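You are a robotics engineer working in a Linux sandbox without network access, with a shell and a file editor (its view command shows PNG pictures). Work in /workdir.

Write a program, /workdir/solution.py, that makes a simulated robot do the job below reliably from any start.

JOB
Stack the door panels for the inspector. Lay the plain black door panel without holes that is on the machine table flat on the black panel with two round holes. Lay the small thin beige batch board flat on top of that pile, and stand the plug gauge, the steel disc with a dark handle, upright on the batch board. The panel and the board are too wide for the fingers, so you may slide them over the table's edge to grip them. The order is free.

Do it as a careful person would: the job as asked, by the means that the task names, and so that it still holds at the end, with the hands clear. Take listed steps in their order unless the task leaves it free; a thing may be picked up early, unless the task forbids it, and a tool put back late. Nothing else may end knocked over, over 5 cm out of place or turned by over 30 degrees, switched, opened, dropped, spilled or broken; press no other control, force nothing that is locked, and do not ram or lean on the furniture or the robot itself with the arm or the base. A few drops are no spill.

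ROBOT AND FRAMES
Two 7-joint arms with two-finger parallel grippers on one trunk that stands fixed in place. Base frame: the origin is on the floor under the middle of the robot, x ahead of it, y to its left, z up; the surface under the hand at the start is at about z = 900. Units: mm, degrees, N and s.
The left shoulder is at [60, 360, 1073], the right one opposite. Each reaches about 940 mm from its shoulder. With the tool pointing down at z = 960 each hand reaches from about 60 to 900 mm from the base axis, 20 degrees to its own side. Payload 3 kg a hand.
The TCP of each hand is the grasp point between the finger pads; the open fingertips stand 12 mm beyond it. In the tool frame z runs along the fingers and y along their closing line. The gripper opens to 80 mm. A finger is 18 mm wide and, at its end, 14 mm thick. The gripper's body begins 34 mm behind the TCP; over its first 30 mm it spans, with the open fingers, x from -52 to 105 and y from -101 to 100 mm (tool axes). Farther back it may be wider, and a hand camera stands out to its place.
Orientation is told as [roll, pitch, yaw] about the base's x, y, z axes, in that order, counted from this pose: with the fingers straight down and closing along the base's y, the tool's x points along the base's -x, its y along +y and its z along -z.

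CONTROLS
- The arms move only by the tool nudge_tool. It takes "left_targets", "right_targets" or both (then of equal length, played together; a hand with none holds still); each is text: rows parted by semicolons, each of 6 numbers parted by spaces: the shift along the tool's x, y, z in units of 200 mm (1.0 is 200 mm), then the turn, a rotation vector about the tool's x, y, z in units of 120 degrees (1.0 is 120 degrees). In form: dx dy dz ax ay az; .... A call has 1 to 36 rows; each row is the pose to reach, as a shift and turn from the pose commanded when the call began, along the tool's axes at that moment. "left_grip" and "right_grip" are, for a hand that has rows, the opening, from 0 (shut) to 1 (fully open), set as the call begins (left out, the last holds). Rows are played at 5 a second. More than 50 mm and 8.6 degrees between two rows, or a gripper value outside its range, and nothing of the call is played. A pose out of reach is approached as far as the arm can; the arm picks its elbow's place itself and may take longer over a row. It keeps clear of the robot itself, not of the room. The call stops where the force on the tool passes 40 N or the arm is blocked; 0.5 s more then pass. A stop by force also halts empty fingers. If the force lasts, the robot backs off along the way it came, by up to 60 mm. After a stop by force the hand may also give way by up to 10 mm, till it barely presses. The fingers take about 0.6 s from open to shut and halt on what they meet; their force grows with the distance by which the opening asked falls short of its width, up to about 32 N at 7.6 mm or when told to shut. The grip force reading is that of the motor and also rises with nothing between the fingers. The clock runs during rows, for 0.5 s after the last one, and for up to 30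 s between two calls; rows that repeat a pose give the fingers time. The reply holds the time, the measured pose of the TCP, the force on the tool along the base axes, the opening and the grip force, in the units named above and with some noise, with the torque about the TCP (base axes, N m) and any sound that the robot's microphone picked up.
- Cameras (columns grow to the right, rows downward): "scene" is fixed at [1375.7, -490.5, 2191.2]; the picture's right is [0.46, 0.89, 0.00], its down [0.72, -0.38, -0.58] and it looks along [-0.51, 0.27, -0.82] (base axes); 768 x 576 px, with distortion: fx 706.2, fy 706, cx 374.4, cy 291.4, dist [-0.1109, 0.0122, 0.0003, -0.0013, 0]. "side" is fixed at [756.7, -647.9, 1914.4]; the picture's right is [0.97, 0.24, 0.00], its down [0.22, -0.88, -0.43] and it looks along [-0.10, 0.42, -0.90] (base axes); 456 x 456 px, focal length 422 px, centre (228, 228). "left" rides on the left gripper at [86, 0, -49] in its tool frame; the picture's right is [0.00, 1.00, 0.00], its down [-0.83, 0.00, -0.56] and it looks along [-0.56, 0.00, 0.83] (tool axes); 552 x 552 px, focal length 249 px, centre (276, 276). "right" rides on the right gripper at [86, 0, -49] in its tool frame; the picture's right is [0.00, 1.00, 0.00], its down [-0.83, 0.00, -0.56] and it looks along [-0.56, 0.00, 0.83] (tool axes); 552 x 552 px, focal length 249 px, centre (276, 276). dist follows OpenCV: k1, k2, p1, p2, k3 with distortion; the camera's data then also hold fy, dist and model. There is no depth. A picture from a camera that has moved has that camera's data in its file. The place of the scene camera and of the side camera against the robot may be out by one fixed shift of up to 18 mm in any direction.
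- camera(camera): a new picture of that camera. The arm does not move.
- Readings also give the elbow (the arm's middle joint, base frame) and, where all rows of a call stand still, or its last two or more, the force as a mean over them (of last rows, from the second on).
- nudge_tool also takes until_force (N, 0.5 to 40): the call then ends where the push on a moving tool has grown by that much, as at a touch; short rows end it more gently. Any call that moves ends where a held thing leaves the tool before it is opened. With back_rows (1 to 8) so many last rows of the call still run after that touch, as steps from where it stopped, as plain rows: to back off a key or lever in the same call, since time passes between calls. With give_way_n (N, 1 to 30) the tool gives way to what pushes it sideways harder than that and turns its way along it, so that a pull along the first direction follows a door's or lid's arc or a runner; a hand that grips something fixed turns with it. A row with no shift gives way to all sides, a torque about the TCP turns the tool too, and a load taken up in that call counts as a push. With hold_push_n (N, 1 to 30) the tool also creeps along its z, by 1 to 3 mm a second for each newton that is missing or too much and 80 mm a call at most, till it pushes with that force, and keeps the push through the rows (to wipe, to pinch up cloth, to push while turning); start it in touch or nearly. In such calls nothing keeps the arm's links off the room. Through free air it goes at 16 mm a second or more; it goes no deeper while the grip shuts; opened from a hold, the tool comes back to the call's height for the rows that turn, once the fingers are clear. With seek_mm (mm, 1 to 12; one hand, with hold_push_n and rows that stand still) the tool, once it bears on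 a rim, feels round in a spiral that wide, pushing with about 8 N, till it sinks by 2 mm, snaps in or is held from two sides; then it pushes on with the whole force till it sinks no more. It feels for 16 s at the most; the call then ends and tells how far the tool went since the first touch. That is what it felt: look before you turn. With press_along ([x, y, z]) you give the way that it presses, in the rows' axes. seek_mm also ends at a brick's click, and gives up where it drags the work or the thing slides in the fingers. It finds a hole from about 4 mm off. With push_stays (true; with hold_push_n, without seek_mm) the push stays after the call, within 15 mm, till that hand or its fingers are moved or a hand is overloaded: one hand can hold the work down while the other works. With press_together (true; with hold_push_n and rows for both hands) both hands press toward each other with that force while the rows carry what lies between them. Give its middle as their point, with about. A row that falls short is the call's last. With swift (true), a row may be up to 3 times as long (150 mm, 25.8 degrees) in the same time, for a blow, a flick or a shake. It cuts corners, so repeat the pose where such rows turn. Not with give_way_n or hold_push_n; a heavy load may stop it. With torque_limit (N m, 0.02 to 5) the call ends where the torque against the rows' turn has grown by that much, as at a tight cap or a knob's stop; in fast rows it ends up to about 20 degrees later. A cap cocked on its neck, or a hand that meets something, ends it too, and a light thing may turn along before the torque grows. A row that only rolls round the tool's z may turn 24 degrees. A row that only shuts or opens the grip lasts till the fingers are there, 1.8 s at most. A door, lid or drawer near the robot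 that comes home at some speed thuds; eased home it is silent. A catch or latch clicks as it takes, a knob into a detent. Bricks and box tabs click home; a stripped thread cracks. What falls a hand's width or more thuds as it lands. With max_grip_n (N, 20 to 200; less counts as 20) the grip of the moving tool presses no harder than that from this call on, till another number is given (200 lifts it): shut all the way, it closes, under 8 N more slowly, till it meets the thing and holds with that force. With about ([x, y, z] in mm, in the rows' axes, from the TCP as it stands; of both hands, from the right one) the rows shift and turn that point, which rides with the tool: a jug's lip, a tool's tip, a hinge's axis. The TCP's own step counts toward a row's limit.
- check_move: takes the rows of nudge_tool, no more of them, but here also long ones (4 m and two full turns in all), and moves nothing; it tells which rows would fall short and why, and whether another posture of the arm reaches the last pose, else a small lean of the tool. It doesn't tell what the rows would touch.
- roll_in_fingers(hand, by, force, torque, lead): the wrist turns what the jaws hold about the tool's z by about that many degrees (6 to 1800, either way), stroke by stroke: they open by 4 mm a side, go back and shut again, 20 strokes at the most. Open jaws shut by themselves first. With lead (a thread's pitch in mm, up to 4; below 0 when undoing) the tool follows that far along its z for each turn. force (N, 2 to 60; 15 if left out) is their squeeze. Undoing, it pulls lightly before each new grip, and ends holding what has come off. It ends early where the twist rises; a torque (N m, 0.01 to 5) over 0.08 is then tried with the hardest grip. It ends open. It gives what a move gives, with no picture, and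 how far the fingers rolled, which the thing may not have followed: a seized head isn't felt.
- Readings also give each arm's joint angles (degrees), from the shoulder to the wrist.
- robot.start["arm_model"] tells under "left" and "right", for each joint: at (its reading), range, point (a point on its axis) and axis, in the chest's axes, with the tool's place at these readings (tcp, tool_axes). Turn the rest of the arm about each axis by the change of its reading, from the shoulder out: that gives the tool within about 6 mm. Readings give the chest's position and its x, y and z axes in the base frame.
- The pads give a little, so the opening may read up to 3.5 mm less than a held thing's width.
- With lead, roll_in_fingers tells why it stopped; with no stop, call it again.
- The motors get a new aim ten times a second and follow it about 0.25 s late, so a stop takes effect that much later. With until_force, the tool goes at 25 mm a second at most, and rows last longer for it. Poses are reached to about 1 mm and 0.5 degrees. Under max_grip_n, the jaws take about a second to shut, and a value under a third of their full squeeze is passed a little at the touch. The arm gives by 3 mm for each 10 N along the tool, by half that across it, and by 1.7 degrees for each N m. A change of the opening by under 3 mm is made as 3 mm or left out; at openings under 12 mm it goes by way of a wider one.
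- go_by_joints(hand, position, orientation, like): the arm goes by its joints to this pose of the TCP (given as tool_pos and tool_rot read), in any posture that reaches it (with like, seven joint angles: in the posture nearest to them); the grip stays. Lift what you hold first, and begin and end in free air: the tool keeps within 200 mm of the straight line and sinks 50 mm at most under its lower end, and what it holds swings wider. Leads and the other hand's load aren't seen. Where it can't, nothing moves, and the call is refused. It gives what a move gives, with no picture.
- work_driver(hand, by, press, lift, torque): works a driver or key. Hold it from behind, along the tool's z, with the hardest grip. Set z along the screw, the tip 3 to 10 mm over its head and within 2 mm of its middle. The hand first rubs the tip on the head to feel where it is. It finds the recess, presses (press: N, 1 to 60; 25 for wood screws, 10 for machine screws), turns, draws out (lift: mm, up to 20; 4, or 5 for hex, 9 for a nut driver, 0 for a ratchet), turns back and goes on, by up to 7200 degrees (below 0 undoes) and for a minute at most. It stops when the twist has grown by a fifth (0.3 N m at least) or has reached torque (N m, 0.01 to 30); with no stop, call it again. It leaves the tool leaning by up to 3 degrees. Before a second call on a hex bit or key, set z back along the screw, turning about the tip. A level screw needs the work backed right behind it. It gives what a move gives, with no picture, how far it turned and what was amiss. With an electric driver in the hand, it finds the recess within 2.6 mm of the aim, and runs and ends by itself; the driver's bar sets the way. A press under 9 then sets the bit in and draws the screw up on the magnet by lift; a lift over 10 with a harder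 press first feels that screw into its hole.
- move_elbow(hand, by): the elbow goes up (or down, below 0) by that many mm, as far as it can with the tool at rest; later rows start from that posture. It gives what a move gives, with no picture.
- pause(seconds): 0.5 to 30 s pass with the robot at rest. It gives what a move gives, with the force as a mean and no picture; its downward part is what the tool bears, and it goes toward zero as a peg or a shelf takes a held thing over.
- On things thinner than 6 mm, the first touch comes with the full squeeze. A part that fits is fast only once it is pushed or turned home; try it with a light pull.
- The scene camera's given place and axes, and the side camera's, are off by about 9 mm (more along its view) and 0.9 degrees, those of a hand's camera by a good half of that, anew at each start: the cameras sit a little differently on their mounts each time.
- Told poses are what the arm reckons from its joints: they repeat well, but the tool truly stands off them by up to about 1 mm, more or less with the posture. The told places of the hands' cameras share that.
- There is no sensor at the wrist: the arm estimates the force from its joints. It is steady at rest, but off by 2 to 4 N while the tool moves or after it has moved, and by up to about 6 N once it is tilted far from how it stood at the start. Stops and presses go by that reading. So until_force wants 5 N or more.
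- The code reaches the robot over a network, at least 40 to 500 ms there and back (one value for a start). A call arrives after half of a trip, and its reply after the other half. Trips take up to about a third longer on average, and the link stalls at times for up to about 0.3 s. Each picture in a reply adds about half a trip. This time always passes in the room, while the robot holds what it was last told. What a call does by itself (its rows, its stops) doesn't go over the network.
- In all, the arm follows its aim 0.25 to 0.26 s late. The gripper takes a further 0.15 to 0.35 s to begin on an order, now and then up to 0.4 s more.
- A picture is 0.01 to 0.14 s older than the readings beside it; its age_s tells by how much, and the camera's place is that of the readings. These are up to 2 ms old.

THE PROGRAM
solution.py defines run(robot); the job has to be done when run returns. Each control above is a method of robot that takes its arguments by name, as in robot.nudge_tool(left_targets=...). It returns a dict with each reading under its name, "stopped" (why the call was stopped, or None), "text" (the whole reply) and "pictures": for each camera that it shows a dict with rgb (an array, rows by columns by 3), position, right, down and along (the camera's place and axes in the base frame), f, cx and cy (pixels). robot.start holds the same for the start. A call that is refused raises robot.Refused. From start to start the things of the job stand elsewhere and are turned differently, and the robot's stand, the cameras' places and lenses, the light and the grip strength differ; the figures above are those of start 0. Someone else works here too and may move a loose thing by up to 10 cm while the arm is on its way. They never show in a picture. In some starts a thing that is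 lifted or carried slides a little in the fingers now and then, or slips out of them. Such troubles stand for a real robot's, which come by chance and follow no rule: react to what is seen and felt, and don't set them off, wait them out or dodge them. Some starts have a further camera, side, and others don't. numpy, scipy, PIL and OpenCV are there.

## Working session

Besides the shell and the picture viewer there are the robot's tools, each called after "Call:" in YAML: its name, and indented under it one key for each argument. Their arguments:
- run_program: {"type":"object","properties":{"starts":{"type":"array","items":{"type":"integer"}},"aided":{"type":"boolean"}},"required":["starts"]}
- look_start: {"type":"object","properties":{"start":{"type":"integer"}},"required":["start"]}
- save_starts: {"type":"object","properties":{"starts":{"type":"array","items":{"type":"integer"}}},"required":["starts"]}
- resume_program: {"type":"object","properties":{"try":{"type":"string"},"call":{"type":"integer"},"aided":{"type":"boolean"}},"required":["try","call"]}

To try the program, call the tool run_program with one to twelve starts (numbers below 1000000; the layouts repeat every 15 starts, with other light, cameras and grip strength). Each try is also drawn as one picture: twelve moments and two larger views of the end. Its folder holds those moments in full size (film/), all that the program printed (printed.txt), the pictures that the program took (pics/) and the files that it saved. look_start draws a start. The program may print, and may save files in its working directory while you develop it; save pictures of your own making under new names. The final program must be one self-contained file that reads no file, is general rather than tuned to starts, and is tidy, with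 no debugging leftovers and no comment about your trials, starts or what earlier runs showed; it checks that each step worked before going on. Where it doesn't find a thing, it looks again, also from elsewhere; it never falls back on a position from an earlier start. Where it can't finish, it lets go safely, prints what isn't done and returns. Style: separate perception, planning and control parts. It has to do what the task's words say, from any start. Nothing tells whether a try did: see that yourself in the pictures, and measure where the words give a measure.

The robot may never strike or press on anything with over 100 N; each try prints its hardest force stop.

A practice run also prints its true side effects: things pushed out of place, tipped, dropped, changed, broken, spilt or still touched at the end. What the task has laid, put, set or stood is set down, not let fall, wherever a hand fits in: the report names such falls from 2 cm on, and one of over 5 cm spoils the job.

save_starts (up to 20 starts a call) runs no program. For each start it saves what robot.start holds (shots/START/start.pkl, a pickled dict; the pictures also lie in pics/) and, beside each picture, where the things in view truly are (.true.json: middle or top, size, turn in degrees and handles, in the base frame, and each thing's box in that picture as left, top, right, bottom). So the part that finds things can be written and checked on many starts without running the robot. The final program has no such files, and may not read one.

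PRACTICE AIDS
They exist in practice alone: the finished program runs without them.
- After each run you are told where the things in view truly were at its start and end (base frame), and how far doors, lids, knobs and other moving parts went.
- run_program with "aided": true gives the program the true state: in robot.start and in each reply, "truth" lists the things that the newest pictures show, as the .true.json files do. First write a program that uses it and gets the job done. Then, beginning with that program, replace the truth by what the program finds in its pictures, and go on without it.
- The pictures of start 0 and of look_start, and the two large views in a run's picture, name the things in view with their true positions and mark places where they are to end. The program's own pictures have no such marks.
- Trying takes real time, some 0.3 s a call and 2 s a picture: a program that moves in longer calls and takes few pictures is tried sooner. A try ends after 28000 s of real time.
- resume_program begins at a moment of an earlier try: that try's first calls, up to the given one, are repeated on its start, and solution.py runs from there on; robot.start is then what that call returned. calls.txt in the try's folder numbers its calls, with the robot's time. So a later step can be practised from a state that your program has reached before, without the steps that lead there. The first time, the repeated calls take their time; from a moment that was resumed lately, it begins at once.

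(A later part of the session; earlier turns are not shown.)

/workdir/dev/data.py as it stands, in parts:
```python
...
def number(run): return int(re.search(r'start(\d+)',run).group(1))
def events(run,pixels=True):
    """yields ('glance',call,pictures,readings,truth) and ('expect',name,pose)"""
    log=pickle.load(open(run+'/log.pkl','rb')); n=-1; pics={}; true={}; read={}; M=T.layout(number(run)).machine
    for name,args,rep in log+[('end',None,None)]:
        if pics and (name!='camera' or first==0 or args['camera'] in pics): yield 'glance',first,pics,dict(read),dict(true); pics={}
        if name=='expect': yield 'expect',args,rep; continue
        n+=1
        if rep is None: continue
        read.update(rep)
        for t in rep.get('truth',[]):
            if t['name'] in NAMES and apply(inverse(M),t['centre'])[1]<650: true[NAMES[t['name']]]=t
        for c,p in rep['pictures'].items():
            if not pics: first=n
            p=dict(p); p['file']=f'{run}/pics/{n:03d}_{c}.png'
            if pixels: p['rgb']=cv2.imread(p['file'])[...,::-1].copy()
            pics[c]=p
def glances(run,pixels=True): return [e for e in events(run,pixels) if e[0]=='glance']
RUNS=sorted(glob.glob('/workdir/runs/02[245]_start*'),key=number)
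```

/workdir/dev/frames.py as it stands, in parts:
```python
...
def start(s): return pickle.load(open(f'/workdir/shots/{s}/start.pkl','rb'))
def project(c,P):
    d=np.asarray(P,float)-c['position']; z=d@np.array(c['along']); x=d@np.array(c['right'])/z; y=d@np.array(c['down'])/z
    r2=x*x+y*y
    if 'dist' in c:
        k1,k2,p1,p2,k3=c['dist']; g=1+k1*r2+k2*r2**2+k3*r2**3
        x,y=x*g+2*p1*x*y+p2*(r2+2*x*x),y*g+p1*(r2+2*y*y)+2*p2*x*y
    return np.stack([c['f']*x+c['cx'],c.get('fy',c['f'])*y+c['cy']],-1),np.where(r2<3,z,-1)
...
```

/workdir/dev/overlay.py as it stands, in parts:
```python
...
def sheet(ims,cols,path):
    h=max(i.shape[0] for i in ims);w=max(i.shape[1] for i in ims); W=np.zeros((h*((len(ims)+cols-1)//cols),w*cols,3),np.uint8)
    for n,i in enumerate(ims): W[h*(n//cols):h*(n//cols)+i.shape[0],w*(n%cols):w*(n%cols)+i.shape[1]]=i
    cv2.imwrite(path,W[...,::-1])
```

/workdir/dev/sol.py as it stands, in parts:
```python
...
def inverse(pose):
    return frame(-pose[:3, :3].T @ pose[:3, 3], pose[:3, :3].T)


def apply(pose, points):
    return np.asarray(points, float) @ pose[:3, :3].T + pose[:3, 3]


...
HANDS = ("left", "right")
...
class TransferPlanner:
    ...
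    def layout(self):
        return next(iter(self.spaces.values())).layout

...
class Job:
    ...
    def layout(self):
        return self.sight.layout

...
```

```bash
cd /workdir; for r in runs/02[245]_start*; do echo $r $(ls $r/pics/*.png | wc -l); done; ls runs/024_start1/pics/*.png | xargs -n1 basename | tr '\n' ' '; echo; sed -n 1,30p runs/024_start1/calls.txt | cut -c1-110; cat parts/56_looks.py; cat dev/truth.py dev/overlay.py dev/frames.py
```

```text
runs/022_start0 78
runs/024_start1 75
runs/024_start12 88
runs/024_start14 74
runs/024_start2 72
runs/024_start34 69
runs/024_start7 69
runs/025_start10 66
runs/025_start11 100
runs/025_start13 80
runs/025_start3 75
runs/025_start5 66
runs/025_start6 81
runs/025_start8 100
runs/025_start9 72
000_left.png 000_right.png 000_scene.png 000_side.png 023_scene.png 024_side.png 028_scene.png 029_right.png 030_side.png 035_scene.png 036_right.png 037_side.png 046_scene.png 047_right.png 048_side.png 066_scene.png 067_left.png 068_side.png 084_scene.png 085_left.png 086_side.png 091_scene.png 092_left.png 093_side.png 109_scene.png 110_left.png 111_side.png 114_scene.png 115_left.png 116_side.png 128_scene.png 129_left.png 130_side.png 146_scene.png 147_right.png 148_side.png 152_scene.png 153_right.png 154_side.png 161_scene.png 162_right.png 163_side.png 175_scene.png 176_right.png 177_side.png 182_scene.png 183_right.png 184_side.png 194_scene.png 195_right.png 196_side.png 201_scene.png 202_right.png 203_side.png 207_scene.png 208_right.png 209_side.png 215_scene.png 216_right.png 217_side.png 229_scene.png 230_right.png 231_side.png 239_scene.png 240_right.png 241_side.png 245_scene.png 246_right.png 247_side.png 251_scene.png 252_right.png 253_side.png 260_scene.png 261_right.png 262_side.png 
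1 2.1 s nudge_tool
2 3.8 s go_by_joints
3 6.2 s nudge_tool
4 7.6 s go_by_joints
5 9.8 s go_by_joints
6 11.2 s nudge_tool
7 12.6 s go_by_joints
8 14.7 s go_by_joints
9 16.3 s go_by_joints
10 17.8 s go_by_joints
11 19.1 s go_by_joints
12 20.6 s go_by_joints
13 21.4 s nudge_tool
14 24.9 s nudge_tool
15 26.9 s nudge_tool
16 29.5 s nudge_tool
17 31.5 s nudge_tool
18 31.6 s camera
19 31.8 s camera
20 36.1 s nudge_tool
21 37.9 s nudge_tool
22 38.0 s camera
23 38.2 s camera
24 38.3 s camera
25 41.0 s nudge_tool
26 43.1 s go_by_joints
27 44.9 s nudge_tool
28 45.0 s camera
29 45.2 s camera
30 45.4 s camera
# ======================================================================================
# Planning: where to look from
# ======================================================================================

SIGHT_LINE = np.array([-0.293, 0.0, 0.956])     # in the tool frame: the middle of what the fingers leave free


def look_fits(space, points, distance, shun=()):
    """Fits that show the points to the hand's camera from about that far, and not from the shunned places."""
    middle, courses = points.mean(0), []
    for heading, (pitch, roll), farther in itertools.product(
            range(0, 360, 30), ((90, 0), (75, 0), (60, 0), (73, 180), (55, 180), (40, 180), (25, 180)), (0, -70, 70)):
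        axes = tool_axes(heading, pitch, roll)
        sight = axes @ SIGHT_LINE
        eye = middle - (distance + farther) * sight
        cost = math.degrees(math.acos(-sight[2])) / 1.5 + abs(farther) / 7
        cost += sum(max(0.0, 250 - np.linalg.norm(eye - place)) for place in shun)
        rays = points + np.linspace(0.1, 1, 24)[:, None, None] * (eye - points)
        cost += 150 * (space.room.distance(rays) < 0).any(0).mean()
        courses.append(Course({"look": [frame(eye - axes @ HAND_CAMERA[:3, 3], axes)]}, cost))
    gaps = space.hand_clearance(np.array([course.steps[0] for course in courses]))
    return fit_courses(space, [course for course, gap in zip(courses, gaps) if gap >= AMPLE + 10], most=4)
import sys; sys.path.insert(0,'/workdir/dev')
from frames import frame as mframe, things, start
import sol, numpy as np
NAMES={'plain':'door panel','bored':'bored door panel','board':'batch board','gauge':'plug gauge'}
def block(t): return sol.Block(sol.flat_frame(*t['centre'],t['yaw']),tuple(t['size']))
def layout(s):
    R,o,y,e,v0=mframe(s); T=things(s%15)
    return sol.Layout(sol.frame(o+[0,0,900],R),**{k:block(T[n]) for k,n in NAMES.items()})
def models(s):
    d=start(s); return {h:sol.ArmModel(d['arm_model'][h],sol.frame(d['chest position'])) for h in sol.HANDS}
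import sys,json,glob,cv2; sys.path.insert(0,'/workdir/dev')
from frames import *
def loadpic(path):
    c={k:(np.array(v) if isinstance(v,list) else v) for k,v in json.load(open(path[:-4]+'.json')).items()}
    c['rgb']=cv2.imread(path)[...,::-1].copy(); return c
def line(im,c,a,b,col,k=1):
    P=np.linspace(a,b,40); px,z=project(c,P)
    for i in range(39):
        if z[i]>20 and z[i+1]>20: cv2.line(im,tuple(np.int32((px[i]+.5)*k*16-8)),tuple(np.int32((px[i+1]+.5)*k*16-8)),col,1,cv2.LINE_AA,4)
def box(im,c,R,o,b,col,k=1):
    lo,hi=np.array(b[0::2],float),np.array(b[1::2],float)
    C=[np.where([i&1,i&2,i&4],hi,lo) for i in range(8)]
    for i in range(8):
        for j in(1,2,4):
            if not i&j: line(im,c,R@C[i]+o,R@C[i|j]+o,col,k)
def ray(c,px):
    x=(px[0]-c['cx'])/c['f'];y=(px[1]-c['cy'])/c.get('fy',c['f'])
    if 'dist' in c:
        x,y=cv2.undistortPoints(np.array([[[x,y]]]),np.eye(3),np.array(c['dist']))[0,0]
    d=c['along']+x*c['right']+y*c['down']; return d/np.linalg.norm(d)
def sheet(ims,cols,path):
    h=max(i.shape[0] for i in ims);w=max(i.shape[1] for i in ims); W=np.zeros((h*((len(ims)+cols-1)//cols),w*cols,3),np.uint8)
    for n,i in enumerate(ims): W[h*(n//cols):h*(n//cols)+i.shape[0],w*(n%cols):w*(n%cols)+i.shape[1]]=i
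    cv2.imwrite(path,W[...,::-1])
"""True machine frames and things of the saved starts (development only)."""
import json,glob,pickle,numpy as np
YAW={1:-45,3:-45,4:-45,7:-45,8:-45,2:45}
def things(s):
    T={}
    for f in glob.glob(f'/workdir/shots/{s}/pics/*.true.json'):
        for t in json.load(open(f))['things']: T[t['name']]=t
    return T
def frame(s):
    s%=15
    T=things(s); a=np.radians(YAW.get(s,0)); R=np.array([[np.cos(a),-np.sin(a),0],[np.sin(a),np.cos(a),0],[0,0,1]])
    for n,(u,v) in {'second cup bit':(146,0),'second boring head':(144,0),'bore button':(554,-414)}.items():
        if n in T:
            m=R.T@np.array(T[n]['centre']); e=round((m[0]-u)/50)*50; v0=round((m[1]-v-9)/50)*50+9
            return R,R@np.array([e,v0,0.]),YAW.get(s,0),e,v0
def start(s): return pickle.load(open(f'/workdir/shots/{s}/start.pkl','rb'))
def project(c,P):
    d=np.asarray(P,float)-c['position']; z=d@np.array(c['along']); x=d@np.array(c['right'])/z; y=d@np.array(c['down'])/z
    r2=x*x+y*y
    if 'dist' in c:
        k1,k2,p1,p2,k3=c['dist']; g=1+k1*r2+k2*r2**2+k3*r2**3
        x,y=x*g+2*p1*x*y+p2*(r2+2*x*x),y*g+p1*(r2+2*y*y)+2*p2*x*y
    return np.stack([c['f']*x+c['cx'],c.get('fy',c['f'])*y+c['cy']],-1),np.where(r2<3,z,-1)
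if __name__=='__main__':
    for s in range(15):
        R,o,y,e,v0=frame(s); T=things(s)
        f=lambda n:'%4.0f %5.0f %3.0f'%(*(R.T@(np.array(T[n]['centre'])-o))[:2],(T[n]['yaw']-y)%180)
        sh=lambda k:'%4.0f %5.0f'%tuple((R.T@(np.array([60,360*k,0])-o))[:2])
        print('%2d yaw %3d e %d v0 %d | L %s R %s | panel %s | bored %s | board %s | gauge %s'%(s,y,e,v0,sh(1),sh(-1),f('door panel'),f('bored door panel'),f('batch board'),f('plug gauge')[:10]))
```

```bash
cd /workdir; cat parts/50_space.py parts/70_control.py parts/72_handling.py
```

```text
# ======================================================================================
# Planning: free space
# ======================================================================================

def ball_grid(size, spacing):
    """Balls that stand for a flat thing or a post of this size: place and radius."""
    radius = min(size) / 2
    lines = [np.linspace(radius - s / 2, s / 2 - radius, math.ceil((s - 2 * radius) / spacing) + 1)
             for s in size]
    return np.array([(*place, radius) for place in itertools.product(*lines)])


def moved_balls(pose, balls):
    return np.column_stack([apply(pose, balls[:, :3]), balls[:, 3]])


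def ball_middles(poses, balls):
    """The middles of balls that ride on a frame, for many poses of it."""
    return balls[:, :3] @ poses[:, :3, :3].transpose(0, 2, 1) + poses[:, None, :3, 3]


def ball_gaps(middles, radii, other_middles, other_radii):
    """The least gap between two sets of balls, for many postures."""
    middles, other_middles = middles.astype(np.float32), other_middles.astype(np.float32)
    squares = (dot(middles, middles)[..., :, None] + dot(other_middles, other_middles)[..., None, :]
               - 2 * middles @ np.swapaxes(other_middles, -1, -2))
    return (np.sqrt(np.maximum(squares, 0)) - (radii[:, None] + other_radii).astype(np.float32)).min((1, 2))


def hand_balls(opening=FULL_OPENING):
    finger = FINGER_BALLS + (0, opening / 2, 0, 0)
    return np.concatenate([HAND_BALLS, finger, finger * (1, -1, 1, 1)])


def robot_balls(model, posture):
    """Balls that fill an arm and its hand where they are."""
    middles, tools = model.balls(np.array([posture], float))
    return np.concatenate([np.column_stack([middles[0], ARM_BALLS[:, 4]]), moved_balls(tools[0], hand_balls()[::3])])


class Obstacles:
    """Rounded boxes, and how far balls are from them."""

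    def __init__(self, blocks_and_radii):
        blocks, radii = zip(*blocks_and_radii)
        inverses = np.array([inverse(block.pose) for block in blocks], np.float32)
        self.turns = inverses[:, :3, :3].transpose(1, 0, 2).reshape(-1, 3)
        self.shifts = inverses[:, :3, 3].T.reshape(-1, 1)
        self.halves = (np.array([block.size for block in blocks], np.float32) / 2).T.reshape(-1, 1)
        self.radii = np.array(radii, np.float32)[:, None]

    @staticmethod
    def of(layout, leave_out=(), gauge_margin=8):
        parts = {name: (layout.part(name), part[3]) for name, part in MACHINE_PARTS.items()}
        parts |= {name: (thing, gauge_margin if name == "gauge" else 1) for name, thing in layout.things().items()}
        return Obstacles([(block, radius + layout.doubt) for name, (block, radius) in parts.items()
                          if name not in leave_out])

    def distance(self, points):
        beyond = self.turns @ points.reshape(-1, 3).T.astype(np.float32)
        beyond += self.shifts
        np.abs(beyond, out=beyond)
        beyond -= self.halves
        np.maximum(beyond, 0, out=beyond)
        beyond *= beyond
        gaps = np.sqrt(beyond.reshape(3, len(self.radii), -1).sum(0)) - self.radii
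        return gaps.min(0).reshape(points.shape[:-1])

    def clearance(self, middles, radii):
        """The least gap between the boxes and each set of balls (sets x balls x 3)."""
        return np.concatenate([(self.distance(middles[first:first + 64]) - radii).min(1)
                               for first in range(0, len(middles), 64)])

    def clearance_of(self, balls, poses):
        """The least gap between the boxes and balls that ride on a frame, for each pose of it."""
        return self.clearance(ball_middles(poses, balls), balls[:, 3])


@dataclass(frozen=True)
class Load:
    """A held thing and the rules for carrying it."""
    balls: np.ndarray           # in the tool frame
    level_axis: int             # this axis of the tool stays level
    upward: np.ndarray          # this direction of the tool frame stays near the vertical,
    most_lean: float            # within so many degrees


class Space:
    """The room that one arm moves in: tells how much clearance its poses and postures have."""

    ARM_MARGIN = 10.0           # kept between the arm and the room
    OTHER_ARM_MARGIN = 40.0
    JOINT_MARGIN = 6.0          # degrees kept from the joints' ends
    MOST_STRAIN = 28.0          # near this, the arm is too close to a singular posture
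    BASE = ARM_BALLS[:, 0] <= 2
    UPPER = ARM_BALLS[:, 0] <= 4
    WRIST = ARM_BALLS[:, 3] >= 560
    STAND = Obstacles([(Block.spanning(np.eye(4), *ranges), 10) for ranges in STAND])

    def __init__(self, hand, model, layout, other_arm, load=None):
        """other_arm are the balls that fill the other arm."""
        self.hand, self.model, self.layout, self.load = hand, model, layout, load
        self.other_arm = other_arm
        self.room = Obstacles.of(layout)
        self.riders = np.concatenate([hand_balls()[::2]] + ([] if load is None else [load.balls[::2]]))

    def without(self, *names):
        return Space(self.hand, self.model, self.layout.without(*names), self.other_arm, self.load)

    def holding(self, load):
        return Space(self.hand, self.model, self.layout, self.other_arm, load)

    def hand_clearance(self, tools, opening=FULL_OPENING):
        return self.room.clearance_of(hand_balls(opening), tools)

    def arm_clearance(self, postures):
        """The clearance of the arm from the room, and of arm, hand and load from the robot."""
        arm, tools = self.model.balls(postures)
        radii = ARM_BALLS[:, 4]
        riders = ball_middles(tools, self.riders)
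        outer = np.concatenate([arm[:, ~self.BASE], riders], axis=1)
        outer_radii = np.concatenate([radii[~self.BASE], self.riders[:, 3]])
        other = self.other_arm
        return np.min([
            self.room.clearance(arm[:, ~self.BASE], radii[~self.BASE] + self.ARM_MARGIN),
            self.STAND.clearance(outer, outer_radii),
            ball_gaps(arm[:, self.BASE], radii[self.BASE], arm[:, self.WRIST], radii[self.WRIST]) - 10,
            ball_gaps(arm[:, self.UPPER], radii[self.UPPER], riders, self.riders[:, 3]) - 15,
            ball_gaps(outer, outer_radii, other[:, :3], other[:, 3]) - self.OTHER_ARM_MARGIN,
            (self.model.limit_margin(postures) - self.JOINT_MARGIN) * 4], axis=0)

    def load_clearance(self, tools):
        """How well the load keeps off the room, and stays upright and low over the table."""
        middles = tools[:, :3, :3] @ self.load.balls[:, :3].mean(0) + tools[:, :3, 3]
        lean = np.degrees(np.arccos(np.clip(tools[:, 2, :3] @ self.load.upward, -1, 1)))
        return np.min([self.room.clearance_of(self.load.balls, tools), (self.load.most_lean - lean) * 3,
                       10 + self.layout.depth_of(middles) / 5,
                       10 + (self.layout.table_height + 330 - middles[:, 2]) / 10], axis=0)

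    def tool_clearance(self, tools):
        free = self.hand_clearance(tools)
        return free if self.load is None else np.minimum(free, self.load_clearance(tools))

    def clearance(self, postures):
        return np.minimum(self.arm_clearance(postures), self.tool_clearance(self.model.tools(postures)))

    def levelled(self, postures):
        """The nearest postures in which the load is level."""
        for _ in range(0 if self.load is None else 3):
            links = self.model.links(postures)
            level = links[:, 6, :3, :3] @ self.model.tool_at_zero[:3, self.load.level_axis]
            axes = np.einsum("njab,jb->nja", links[:, :, :3, :3], self.model.axes)
            slopes = axes[..., 0] * level[:, None, 1] - axes[..., 1] * level[:, None, 0]
            motion = slopes / JOINT_LEVERS
            postures = postures - np.degrees(motion * (level[:, 2] / (dot(motion, slopes) + 1e-4))[:, None])
        return postures

    def postures_for(self, tools, least=0.0, spacing=8.0):
        """The free postures that reach these tool poses: number of the pose, posture, clearance."""
        source, postures = self.model.solve(np.asarray(tools), spacing)
        if not len(source):
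            return source, postures, np.zeros(0)
        clearance = self.arm_clearance(postures)
        free = clearance >= least
        return source[free], postures[free], clearance[free]

    def follow(self, postures, steps):
        """Where the arm's controller takes postures along steps of tool poses (one row for each).

        Gives the postures and the least clearance so far at every step; a run is given up, with a
        clearance of minus infinity, after it has met something or fallen behind.
        """
        path = np.zeros(steps.shape[:2] + (7,))
        clearance = np.full(steps.shape[:2], -np.inf)
        running, least = np.arange(len(postures)), np.full(len(postures), np.inf)
        for index in range(steps.shape[1]):
            if not len(running):
                break
            postures, strain = self.model.track(postures, steps[running, index])
            least = np.min([least, self.arm_clearance(postures), (self.MOST_STRAIN - strain) * 2], axis=0)
            path[running, index], clearance[running, index] = postures, least
            going = least > -self.ARM_MARGIN
            running, postures, least = running[going], postures[going], least[going]
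        return path, clearance
# ======================================================================================
# Control: the arms
# ======================================================================================

class Setback(Exception):
    """A step has not worked; the job goes on from a new look at the table."""


class Body:
    """The robot's controls and its latest readings."""

    def __init__(self, robot):
        self.robot, self.readings = robot, dict(robot.start)
        chest = frame(robot.start["chest position"], np.array(robot.start["chest axes"], float).T)
        self.arms = {hand: Arm(self, hand, ArmModel(robot.start["arm_model"][hand], chest)) for hand in HANDS}

    def call(self, control, **arguments):
        reply = getattr(self.robot, control)(**arguments)
        self.readings.update(reply)
        return reply

    def other(self, hand):
        return self.arms[HANDS[1 - HANDS.index(hand)]]


class Arm:
    """One arm, moved through tool poses of the base frame."""

    ROWS_PER_CALL = 36
    STRAY = 10.0            # degrees by which a joint may leave a planned way

    def __init__(self, body, hand, model):
        self.body, self.hand, self.model = body, hand, model
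        self.aim = self.pose            # the commanded pose
        self.opening = self.width       # the commanded opening
        self.strength = None            # the grip force that it reads when shut on nothing
        self.least_width = None         # while it holds something: under this width the thing is gone

    def _reading(self, name):
        return self.body.readings[f"{self.hand}_{name}"]

    @property
    def pose(self):
        turn = Rotation.from_euler("xyz", self._reading("tool_rot"), degrees=True)
        return frame(self._reading("tool_pos"), turn.as_matrix() @ TOOL_DOWN)

    @property
    def posture(self):
        return np.array(self._reading("joint angles"), float)

    @property
    def width(self):
        return self._reading("width")

    @property
    def grip_force(self):
        return self._reading("gripper_force")

    @property
    def is_holding(self):
        return self.least_width is not None

    def _check_hold(self):
        if self.is_holding and self.width < self.least_width:
            self.least_width = None
            raise Setback("the held thing has slipped out of the fingers")

    def play(self, poses, **options):
        """Plays poses as rows; tells whether all of them were reached."""
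        while len(poses):
            relative = inverse(self.aim) @ poses[:self.ROWS_PER_CALL]
            turns = Rotation.from_matrix(relative[:, :3, :3]).as_rotvec(degrees=True)
            count = max(1, leading(np.linalg.norm(turns, axis=1) < 100))
            rows = np.column_stack([relative[:count, :3, 3] / 200, turns[:count] / 120])
            reply = self.body.call("nudge_tool", **options, **{
                f"{self.hand}_targets": "; ".join(" ".join(f"{number:.5f}" for number in row) for row in rows),
                f"{self.hand}_grip": min(1.0, self.opening / FULL_OPENING)})
            cut_short = bool(reply["stopped"]) or any("out of reach" in key for key in reply)
            self.aim = self.pose if cut_short else poses[count - 1]
            self._check_hold()
            if cut_short:
                return False
            poses = poses[count:]
        return True

    def try_move(self, poses, step=25.0, turn=5.0, **options):
        return self.play(interpolate(self.aim, poses, step, turn), **options)

    def move(self, poses, step=25.0, turn=5.0, **options):
        if not self.try_move(poses, step, turn, **options):
            raise Setback(f"the {self.hand} hand was held up on its way")

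    def persist(self, poses, step, turn, unless=lambda: False):
        """Goes through the poses; where a jolt stops the hand, it goes on gently from there."""
        steps = interpolate(self.aim, poses, step, turn)
        for _ in range(4):
            if self.play(steps) or unless():
                return
            nearest = np.argmin([sum(pose_gap(self.aim, pose)) for pose in steps])
            steps = np.concatenate([interpolate(self.aim, steps[nearest:nearest + 1], 1.0, turn), steps[nearest + 1:]])
        raise Setback(f"the {self.hand} hand is held up again and again")

    def set_opening(self, opening, rows=4):
        """Opens or shuts the fingers and gives them time for it."""
        self.opening = opening
        self.play(np.array([self.aim] * rows))

    def try_grip(self):
        self.set_opening(0.0, rows=6)
        self.strength = max(self.grip_force, 5.0)
        self.set_opening(FULL_OPENING)

    def take_hold(self, thickness):
        """Shuts the fingers; tells whether they hold something of about that thickness."""
        self.set_opening(0.0, rows=7)
        if thickness - 4.5 <= self.width <= thickness + 6:
            self.least_width = self.width / 2
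        return self.is_holding

    def let_go(self, *openings):
        self.least_width = None
        for opening in openings:
            self.set_opening(opening, rows=3)

    def travel(self, space, way):
        """Follows a planned way: by rows where the arm keeps to it by itself, else by its joints."""
        pace = 1.0 if space.load is None else 0.6
        way = self._paced(space, way, pace)
        while len(way):
            tools = self.model.tools(way)
            needed = np.minimum(np.minimum.accumulate(space.clearance(way)), min(15, space.clearance(self.posture[None])[0])) - 6
            path, clearance = space.follow(self.posture[None], tools[None, :self.ROWS_PER_CALL])
            free = clearance[0] >= needed[:self.ROWS_PER_CALL]
            count = leading(free & (np.abs(path[0] - way[:self.ROWS_PER_CALL]).max(1) < self.STRAY))
            if count < min(4, len(way)):
                hopped = self._hop_along(space, way, needed, 25 * pace)
                if hopped:
                    way = way[hopped:]
                    continue
                count = leading(free[:4])
            if not count:
                raise Setback(f"the {self.hand} arm does not follow its way")
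            self.move(tools[:count], 45, 7.5)
            way = way[count:]

    def _paced(self, space, way, pace):
        """The way cut into the steps of one row each; they are shorter where it is narrow."""
        way = np.concatenate([[self.posture], way[1:] if len(way) > 1 else way])
        tools = self.model.tools(way)
        gaps = np.array([pose_gap(a, b) for a, b in itertools.pairwise(tools)]) / (38, 6)
        rows = np.maximum(gaps.max(1), np.abs(np.diff(way, axis=0)).max(1) / 6)
        rows /= np.minimum(pace, np.clip(space.clearance(way[1:]) / AMPLE, 0.4, 1))
        marks = np.concatenate([[0], np.cumsum(rows + 1e-6)])
        wanted = np.linspace(0, marks[-1], math.ceil(marks[-1]) + 1)[1:]
        return np.column_stack([np.interp(wanted, marks, joint) for joint in way.T])

    def _hop_along(self, space, way, needed, longest):
        """Goes by the joints as far along the way as a free straight line leads; gives how far."""
        for count in range(max(1, leading(np.abs(way - self.posture).max(1) <= longest)), 0, -1):
            line = np.linspace(self.posture, way[count - 1], 8)
            level = np.abs(space.levelled(line) - line).max() < 4
            if count == 1 or level and space.clearance(line).min() >= needed[count - 1] + 3:
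                return count if self.hop(way[count - 1]) else 0
        return 0

    def hop(self, posture):
        """Goes to a nearby posture by the joints; tells whether the robot agreed to that."""
        tool = self.model.tool(posture)
        turn = Rotation.from_matrix(tool[:3, :3] @ TOOL_DOWN).as_euler("xyz", degrees=True)
        try:
            reply = self.body.call("go_by_joints", hand=self.hand, position=tool[:3, 3].tolist(),
                                   orientation=turn.tolist(), like=posture.tolist())
        except self.body.robot.Refused:
            return False
        self.aim = self.pose if reply["stopped"] else tool
        self._check_hold()
        if reply["stopped"]:
            raise Setback(f"the {self.hand} arm was held up on its way")
        return True
# ======================================================================================
# Control: handling the things
# ======================================================================================

@contextmanager
def retreating(arm, poses):
    """Takes the open hand out of harm's way through these poses if what is done inside fails."""
    try:
        yield
    except Setback:
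        if not arm.is_holding:
            arm.set_opening(FULL_OPENING)
            arm.try_move(poses() if callable(poses) else poses, step=10, turn=3)
        raise


def feel_top(arm, touch, sink):
    """Sends the hand so far below the top of a thing; gives how far over the touch pose that top is."""
    arm.move([shifted(touch, 5 * UP)], step=5, until_force=10)
    for depth in (sink, sink + 2, sink + 4):
        arm.persist([shifted(touch, -depth * UP)], 0.8, 1)
        if arm.pose[2, 3] - arm.aim[2, 3] > max(1.2, sink - 2):
            return arm.pose[2, 3] - touch[2, 3]
    raise Setback("the fingers find nothing to press on")


def pinch_frame(arm, touch):
    """Takes a panel's frame between the fingers; gives how far over the touch pose the hand is then."""
    level = feel_top(arm, touch, 2.5) + 1.1
    if level > PANEL_RECESS + 0.3:
        raise Setback("the finger has not come down into the panel's field")
    for opening in (FULL_OPENING, FRAME_WIDTH + 10, FRAME_WIDTH - np.clip(150 / arm.strength, 5, 9)):
        arm.opening = opening
        arm.persist([shifted(touch, level * UP)] * (1 if opening == FULL_OPENING else 5), 1, 1)
    if abs(arm.width - FRAME_WIDTH) > 2.5:
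        raise Setback("the fingers have not got hold of the panel's frame")
    return level


def slide_with(arm, course):
    """Puts the hand on a flat thing, slides it and takes the hand off again; gives how the hand has moved."""
    touch, manner = course.legs["touch"][0], course.manner

    def has_lost_it():
        return manner is PINCH and abs(arm.width - FRAME_WIDTH) > 2.5

    with retreating(arm, lambda: [shifted(arm.pose, HOVER * UP)]):
        level = pinch_frame(arm, touch) if manner is PINCH else feel_top(arm, touch, manner.sink) - manner.sink
        start = arm.aim
        way = interpolate(start, [shifted(pose, level * UP) for pose in course.legs["slide"]], 10, 2.2)
        for part in np.array_split(way, math.ceil(len(way) / 12)):
            arm.persist(part, 11, 2.5, unless=has_lost_it)
            if has_lost_it():
                break
        print("  slid", round(level + manner.sink, 1), np.round(arm.pose[:3, 3] - arm.aim[:3, 3], 1), arm.width, arm._reading("force"))  # DEV
        end = min(way, key=lambda pose: sum(pose_gap(arm.aim, pose)))
        if manner is PINCH:
            arm.opening = FRAME_WIDTH + 14
            arm.persist([arm.aim] * 4, 1, 1)
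        arm.persist([shifted(end, (manner.sink + 4) * UP)], 4, 2)
    arm.opening = FULL_OPENING
    arm.move([shifted(end, (HOVER - level) * UP)], step=12)
    return end @ inverse(start)


def pick_up(arm, course, thickness):
    """Reaches in, shuts the fingers on the thing and lifts it."""
    legs = course.legs
    with retreating(arm, legs["ready"]):
        arm.move(legs["reach"], step=5, until_force=12)
        if not arm.take_hold(thickness):
            raise Setback("the fingers have not got hold of the thing")
    print("held", arm.width, arm.grip_force, arm._reading("force"))  # DEV
    with retreating(arm, lambda: [shifted(backed_off(arm.pose, 50), 20 * UP)]):
        arm.move(legs.get("tilt", []) + legs["lift"], step=12, turn=3)
    print("lifted", arm.width, arm.grip_force, arm._reading("force"))  # DEV


def lay_down(arm, course):
    """Lands a flat thing on its far edge, eases the near edge down and draws the finger out."""
    legs = course.legs
    arm.move(legs["land"][:1], step=6)
    print("landed", arm.width, arm._reading("force"))  # DEV
    arm.move(legs["land"][1:], step=10, turn=2.5)
    print("lowered", arm.width, arm._reading("force"))  # DEV
    arm.let_go(*np.linspace(arm.width, FULL_OPENING, 5)[1:])
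    arm.move(legs["ease"], step=6, turn=2.5)
    print("eased", arm._reading("force"))  # DEV
    arm.move(legs["draw"], step=3)
    arm.move(legs["leave"], step=12)


def stand_down(arm, course):
    """Lowers the gauge till it stands, opens the fingers and draws back."""
    land = course.legs["land"][0]
    arm.try_move([shifted(land, 14 * UP)], step=5, until_force=8) and \
        arm.try_move([shifted(land, -5 * UP)], step=1.5, until_force=6)
    print("stood", np.round(arm.pose[:3, 3] - land[:3, 3], 1), arm.width, arm._reading("force"))  # DEV
    arm.let_go(arm.width + 8, FULL_OPENING)
    arm.move([shifted(pose, (arm.aim[2, 3] - land[2, 3]) * UP) for pose in course.legs["leave"]], step=10)
```

```bash
cd /workdir; python3 - <<'E'
import re
s=open('dev/data.py').read()
s=s.replace("    for name,args,rep in log+[('end',None,None)]:","    files=[f for f in sorted(glob.glob(run+'/pics/[0-9]*.png')) if not os.path.basename(f).startswith('000')]\n    for name,args,rep in log+[('end',None,None)]:")
s=s.replace("p['file']=f'{run}/pics/{n:03d}_{c}.png'","p['file']=f'{run}/pics/000_{c}.png' if n==0 else files.pop(0); assert p['file'].endswith(c+'.png')")
open('dev/data.py','w').write(s)
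E
cat dev/dbg1.py; export OMP_NUM_THREADS=1; python3 dev/dbg1.py; ls out | tail -5
```

```text
from data import *
from overlay import sheet
ims=[]
for r in RUNS[1:13:2]:
    g=glances(r,False)[1]; im=cv2.imread(g[2]['scene']['file'])[...,::-1].copy(); cv2.putText(im,str(number(r)),(5,20),0,.7,(255,255,0),2); ims.append(im)
sheet(ims,2,'/workdir/out/sheet.png')
scene0.png
scene12.png
scene4.png
scene8.png
sheet.png
```

View /workdir/out/sheet.png

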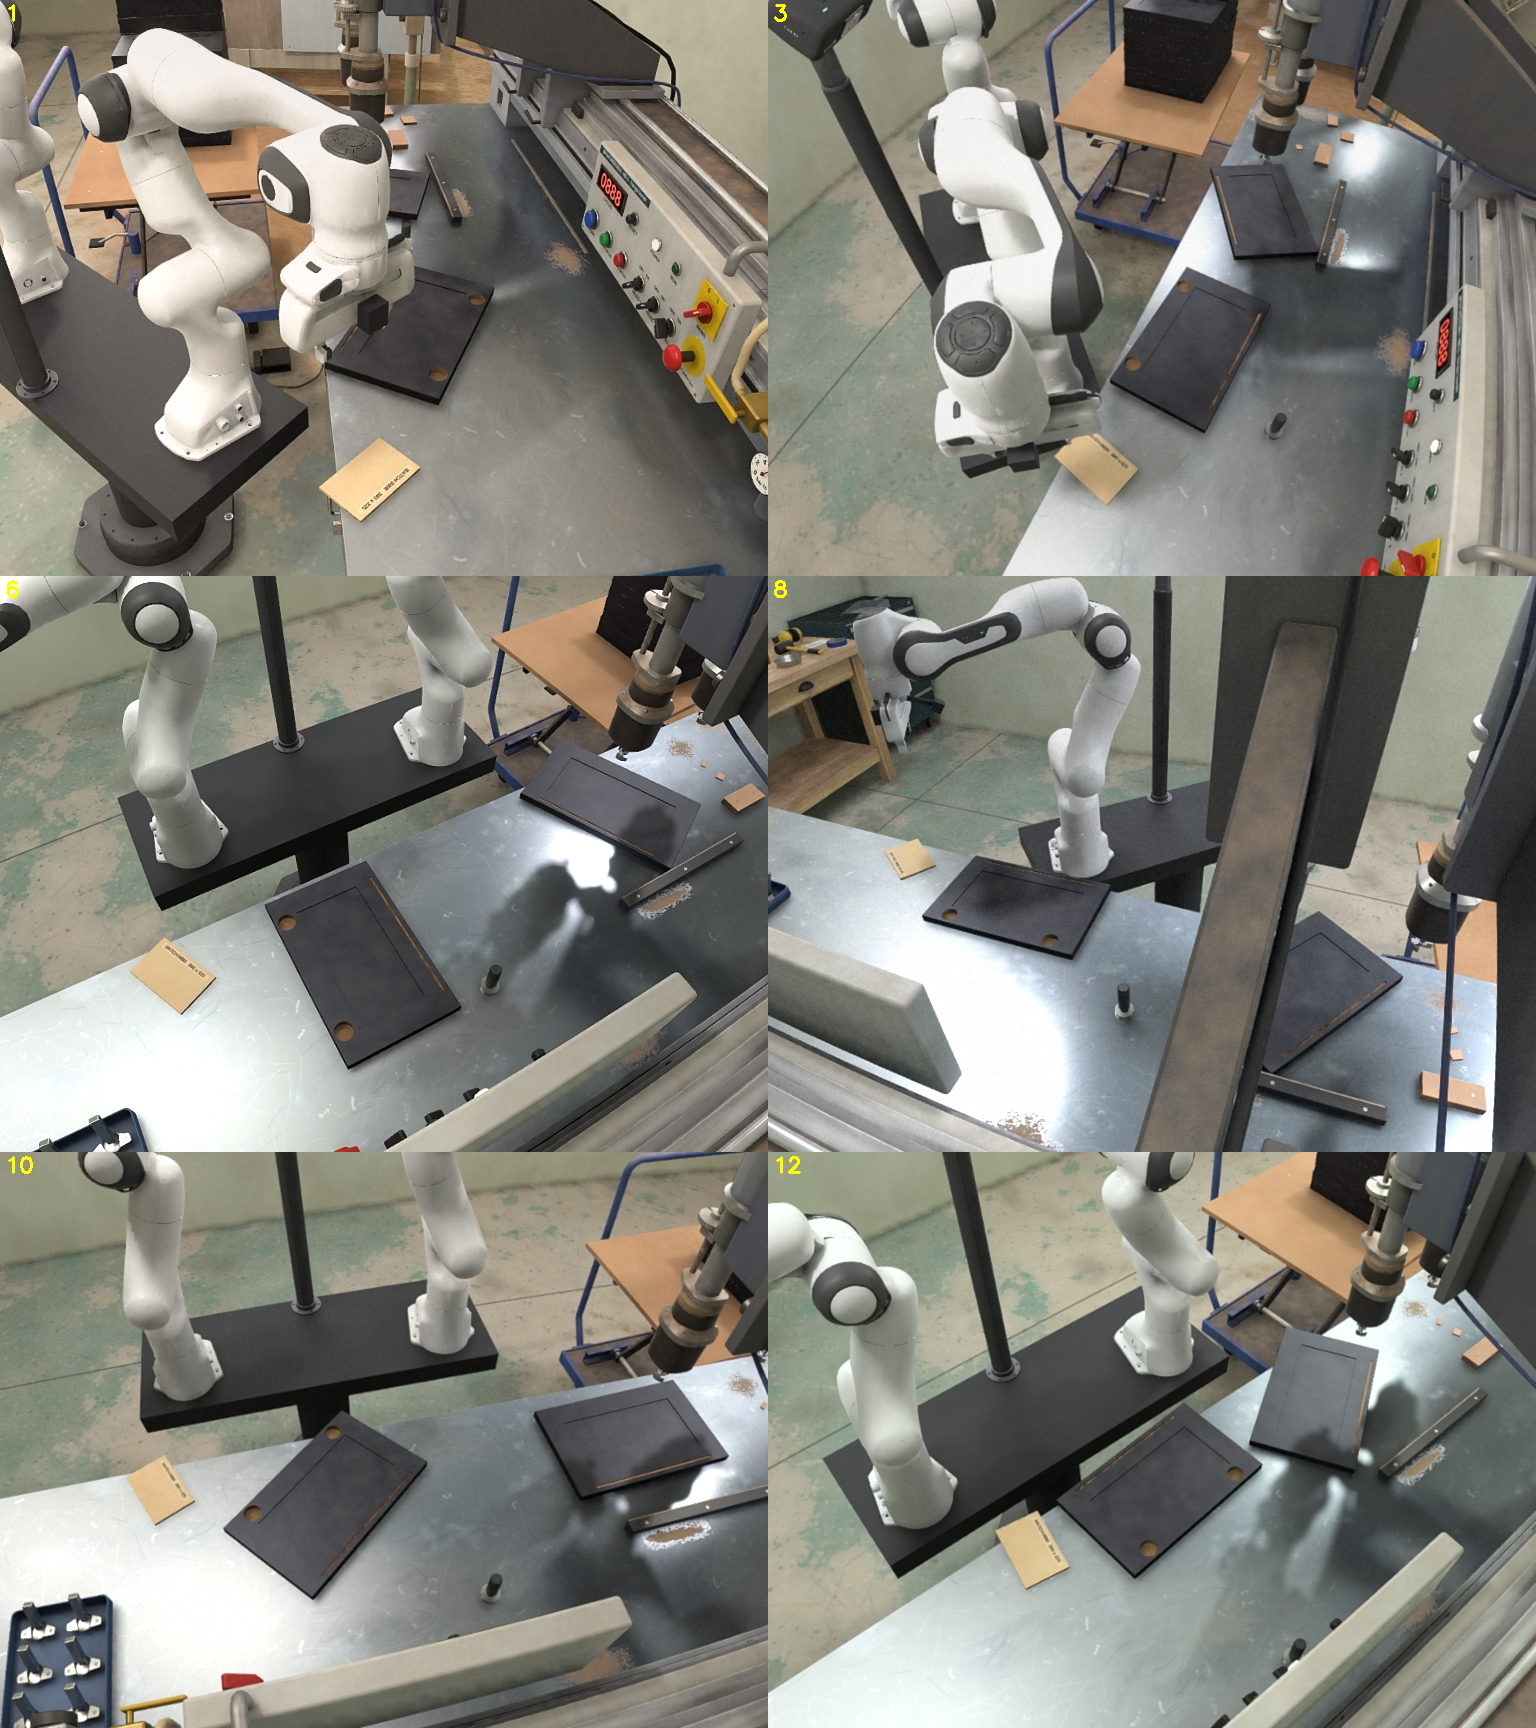

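```bash
cd /workdir; cat > dev/dbg1.py <<'E'
import sys
from data import *
from overlay import sheet
r=[x for x in RUNS if number(x)==int(sys.argv[1])][0]; ims=[]
for g in glances(r,False):
    for c,p in g[2].items():
        if c in HANDS:
            im=cv2.resize(cv2.imread(p['file'])[...,::-1],(330,330),interpolation=cv2.INTER_AREA); cv2.putText(im,'%d %s'%(g[1],c[0]),(5,20),0,.6,(255,255,0),2); ims.append(im)
sheet(ims[:25],5,'/workdir/out/sheet.png')
E
python3 dev/dbg1.py 6
```

```text
(no output)
```

View /workdir/out/sheet.png

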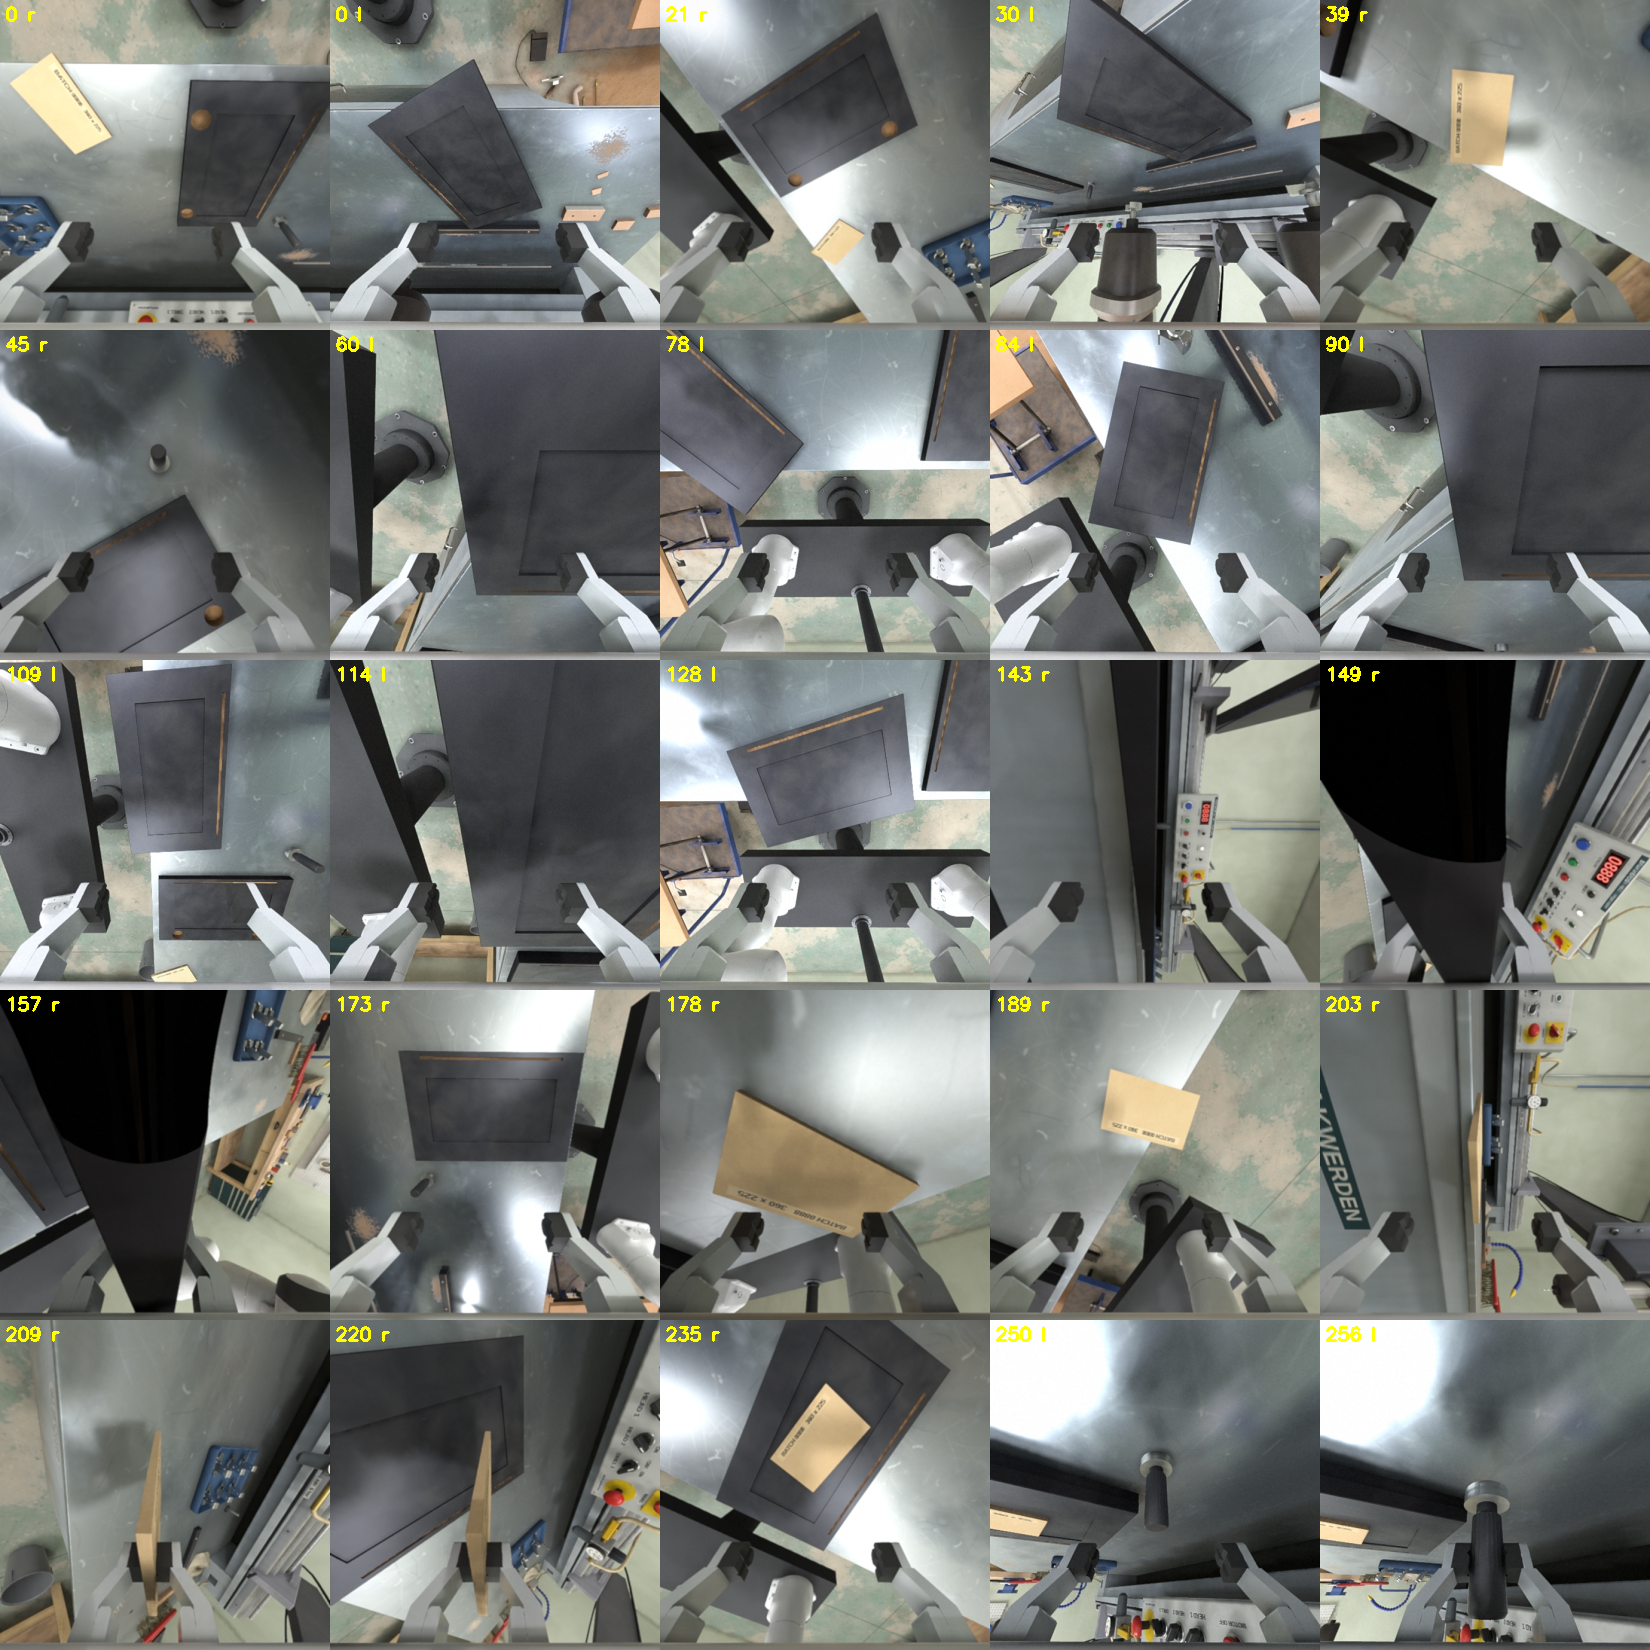

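```bash
cd /workdir; cat > dev/dbg2.py <<'E'
from data import *
from frames import start, project
from overlay import sheet
for s in range(0,35,2):
    P=start(s)['pictures']; M=T.layout(s).machine
    print(s,' | '.join('%s f%d %s k%s %s'%(c[:2],p['f'],p['rgb'].shape[:2],np.round(p.get('dist',[0])[0],2),np.round(apply(inverse(M),p['position'])).astype(int).tolist() if c not in HANDS else '') for c,p in P.items() if c!='left'))
ims=[]
for r in RUNS:
    n=0
    for g in glances(r,False):
        for c,p in g[2].items():
            t=g[4].get('gauge')
            if c in HANDS and t and n<2 and t['tilt']<1:
                px,z=project(p,[t['centre']]); u,v=px[0]; h=int(60*p['f']/z[0])
                if 120<z[0]<330 and h<u<552-h and h<v<380:
                    im=cv2.imread(p['file'])[...,::-1]; ims.append(cv2.resize(im[int(v)-h:int(v)+h,int(u)-h:int(u)+h],(200,200),interpolation=cv2.INTER_CUBIC)); n+=1
sheet(ims[:32],8,'/workdir/out/sheet.png')
E
python3 dev/dbg2.py
```

```text
0 sc f706 (576, 768) k-0.11 [826, -850, 1291] | ri f248 (552, 552) k0  | si f422 (456, 456) k0 [207, -1007, 1014]
2 sc f534 (576, 768) k-0.11 [111, -1268, 784] | ri f248 (552, 552) k0  | si f423 (456, 456) k0 [591, 154, 904]
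4 sc f524 (576, 768) k-0.11 [147, -1141, 1006] | ri f248 (552, 552) k0  | si f483 (456, 456) k0 [735, 183, 1008]
6 sc f585 (576, 768) k-0.11 [641, -835, 1003] | ri f248 (552, 552) k0  | si f476 (456, 456) k0 [910, 37, 1275]
8 sc f532 (576, 768) k-0.11 [842, 26, 825] | ri f248 (552, 552) k0  | si f430 (456, 456) k0 [601, -1075, 823]
10 sc f570 (576, 768) k-0.11 [744, -688, 1003] | ri f248 (552, 552) k0  | si f345 (456, 456) k0 [476, -1253, 778]
12 sc f710 (576, 768) k-0.11 [673, -1000, 1219] | ri f248 (552, 552) k0  | si f599 (456, 456) k0 [-248, -1061, 1218]
14 sc f594 (576, 768) k-0.11 [304, -1183, 627] | ri f248 (552, 552) k0  | si f495 (456, 456) k0 [784, -468, 943]
16 sc f608 (576, 768) k-0.11 [878, -555, 818] | ri f248 (552, 552) k0  | si f379 (456, 456) k0 [745, 37, 878]
18 sc f710 (576, 768) k-0.11 [546, -1358, 872] | ri f248 (552, 552) k0  | si f371 (456, 456) k0 [870, 27, 689]
20 sc f583 (576, 768) k-0.11 [628, -1158, 704] | ri f248 (552, 552) k0  | si f626 (456, 456) k0 [901, -1562, 1306]
22 sc f447 (576, 768) k-0.11 [136, -964, 984] | ri f248 (552, 552) k0  | si f448 (456, 456) k0 [816, 59, 1236]
24 sc f634 (576, 768) k-0.11 [740, -300, 939] | ri f248 (552, 552) k0  | si f626 (456, 456) k0 [314, -1613, 1413]
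26 sc f573 (576, 768) k-0.11 [889, 45, 847] | ri f248 (552, 552) k0  | si f540 (456, 456) k0 [888, -904, 1239]
28 sc f549 (576, 768) k-0.11 [474, -943, 887] | ri f248 (552, 552) k0  | si f626 (456, 456) k0 [290, -1662, 1296]
30 sc f448 (576, 768) k-0.11 [331, -939, 1038] | ri f248 (552, 552) k0  | si f478 (456, 456) k0 [1019, 42, 1204]
32 sc f669 (576, 768) k-0.11 [300, -1531, 1026] | ri f248 (552, 552) k0  | si f626 (456, 456) k0 [-211, -1755, 1296]
34 sc f598 (576, 768) k-0.11 [377, -1175, 694] | ri f248 (552, 552) k0  | si f501 (456, 456) k0 [-270, -1078, 695]
```

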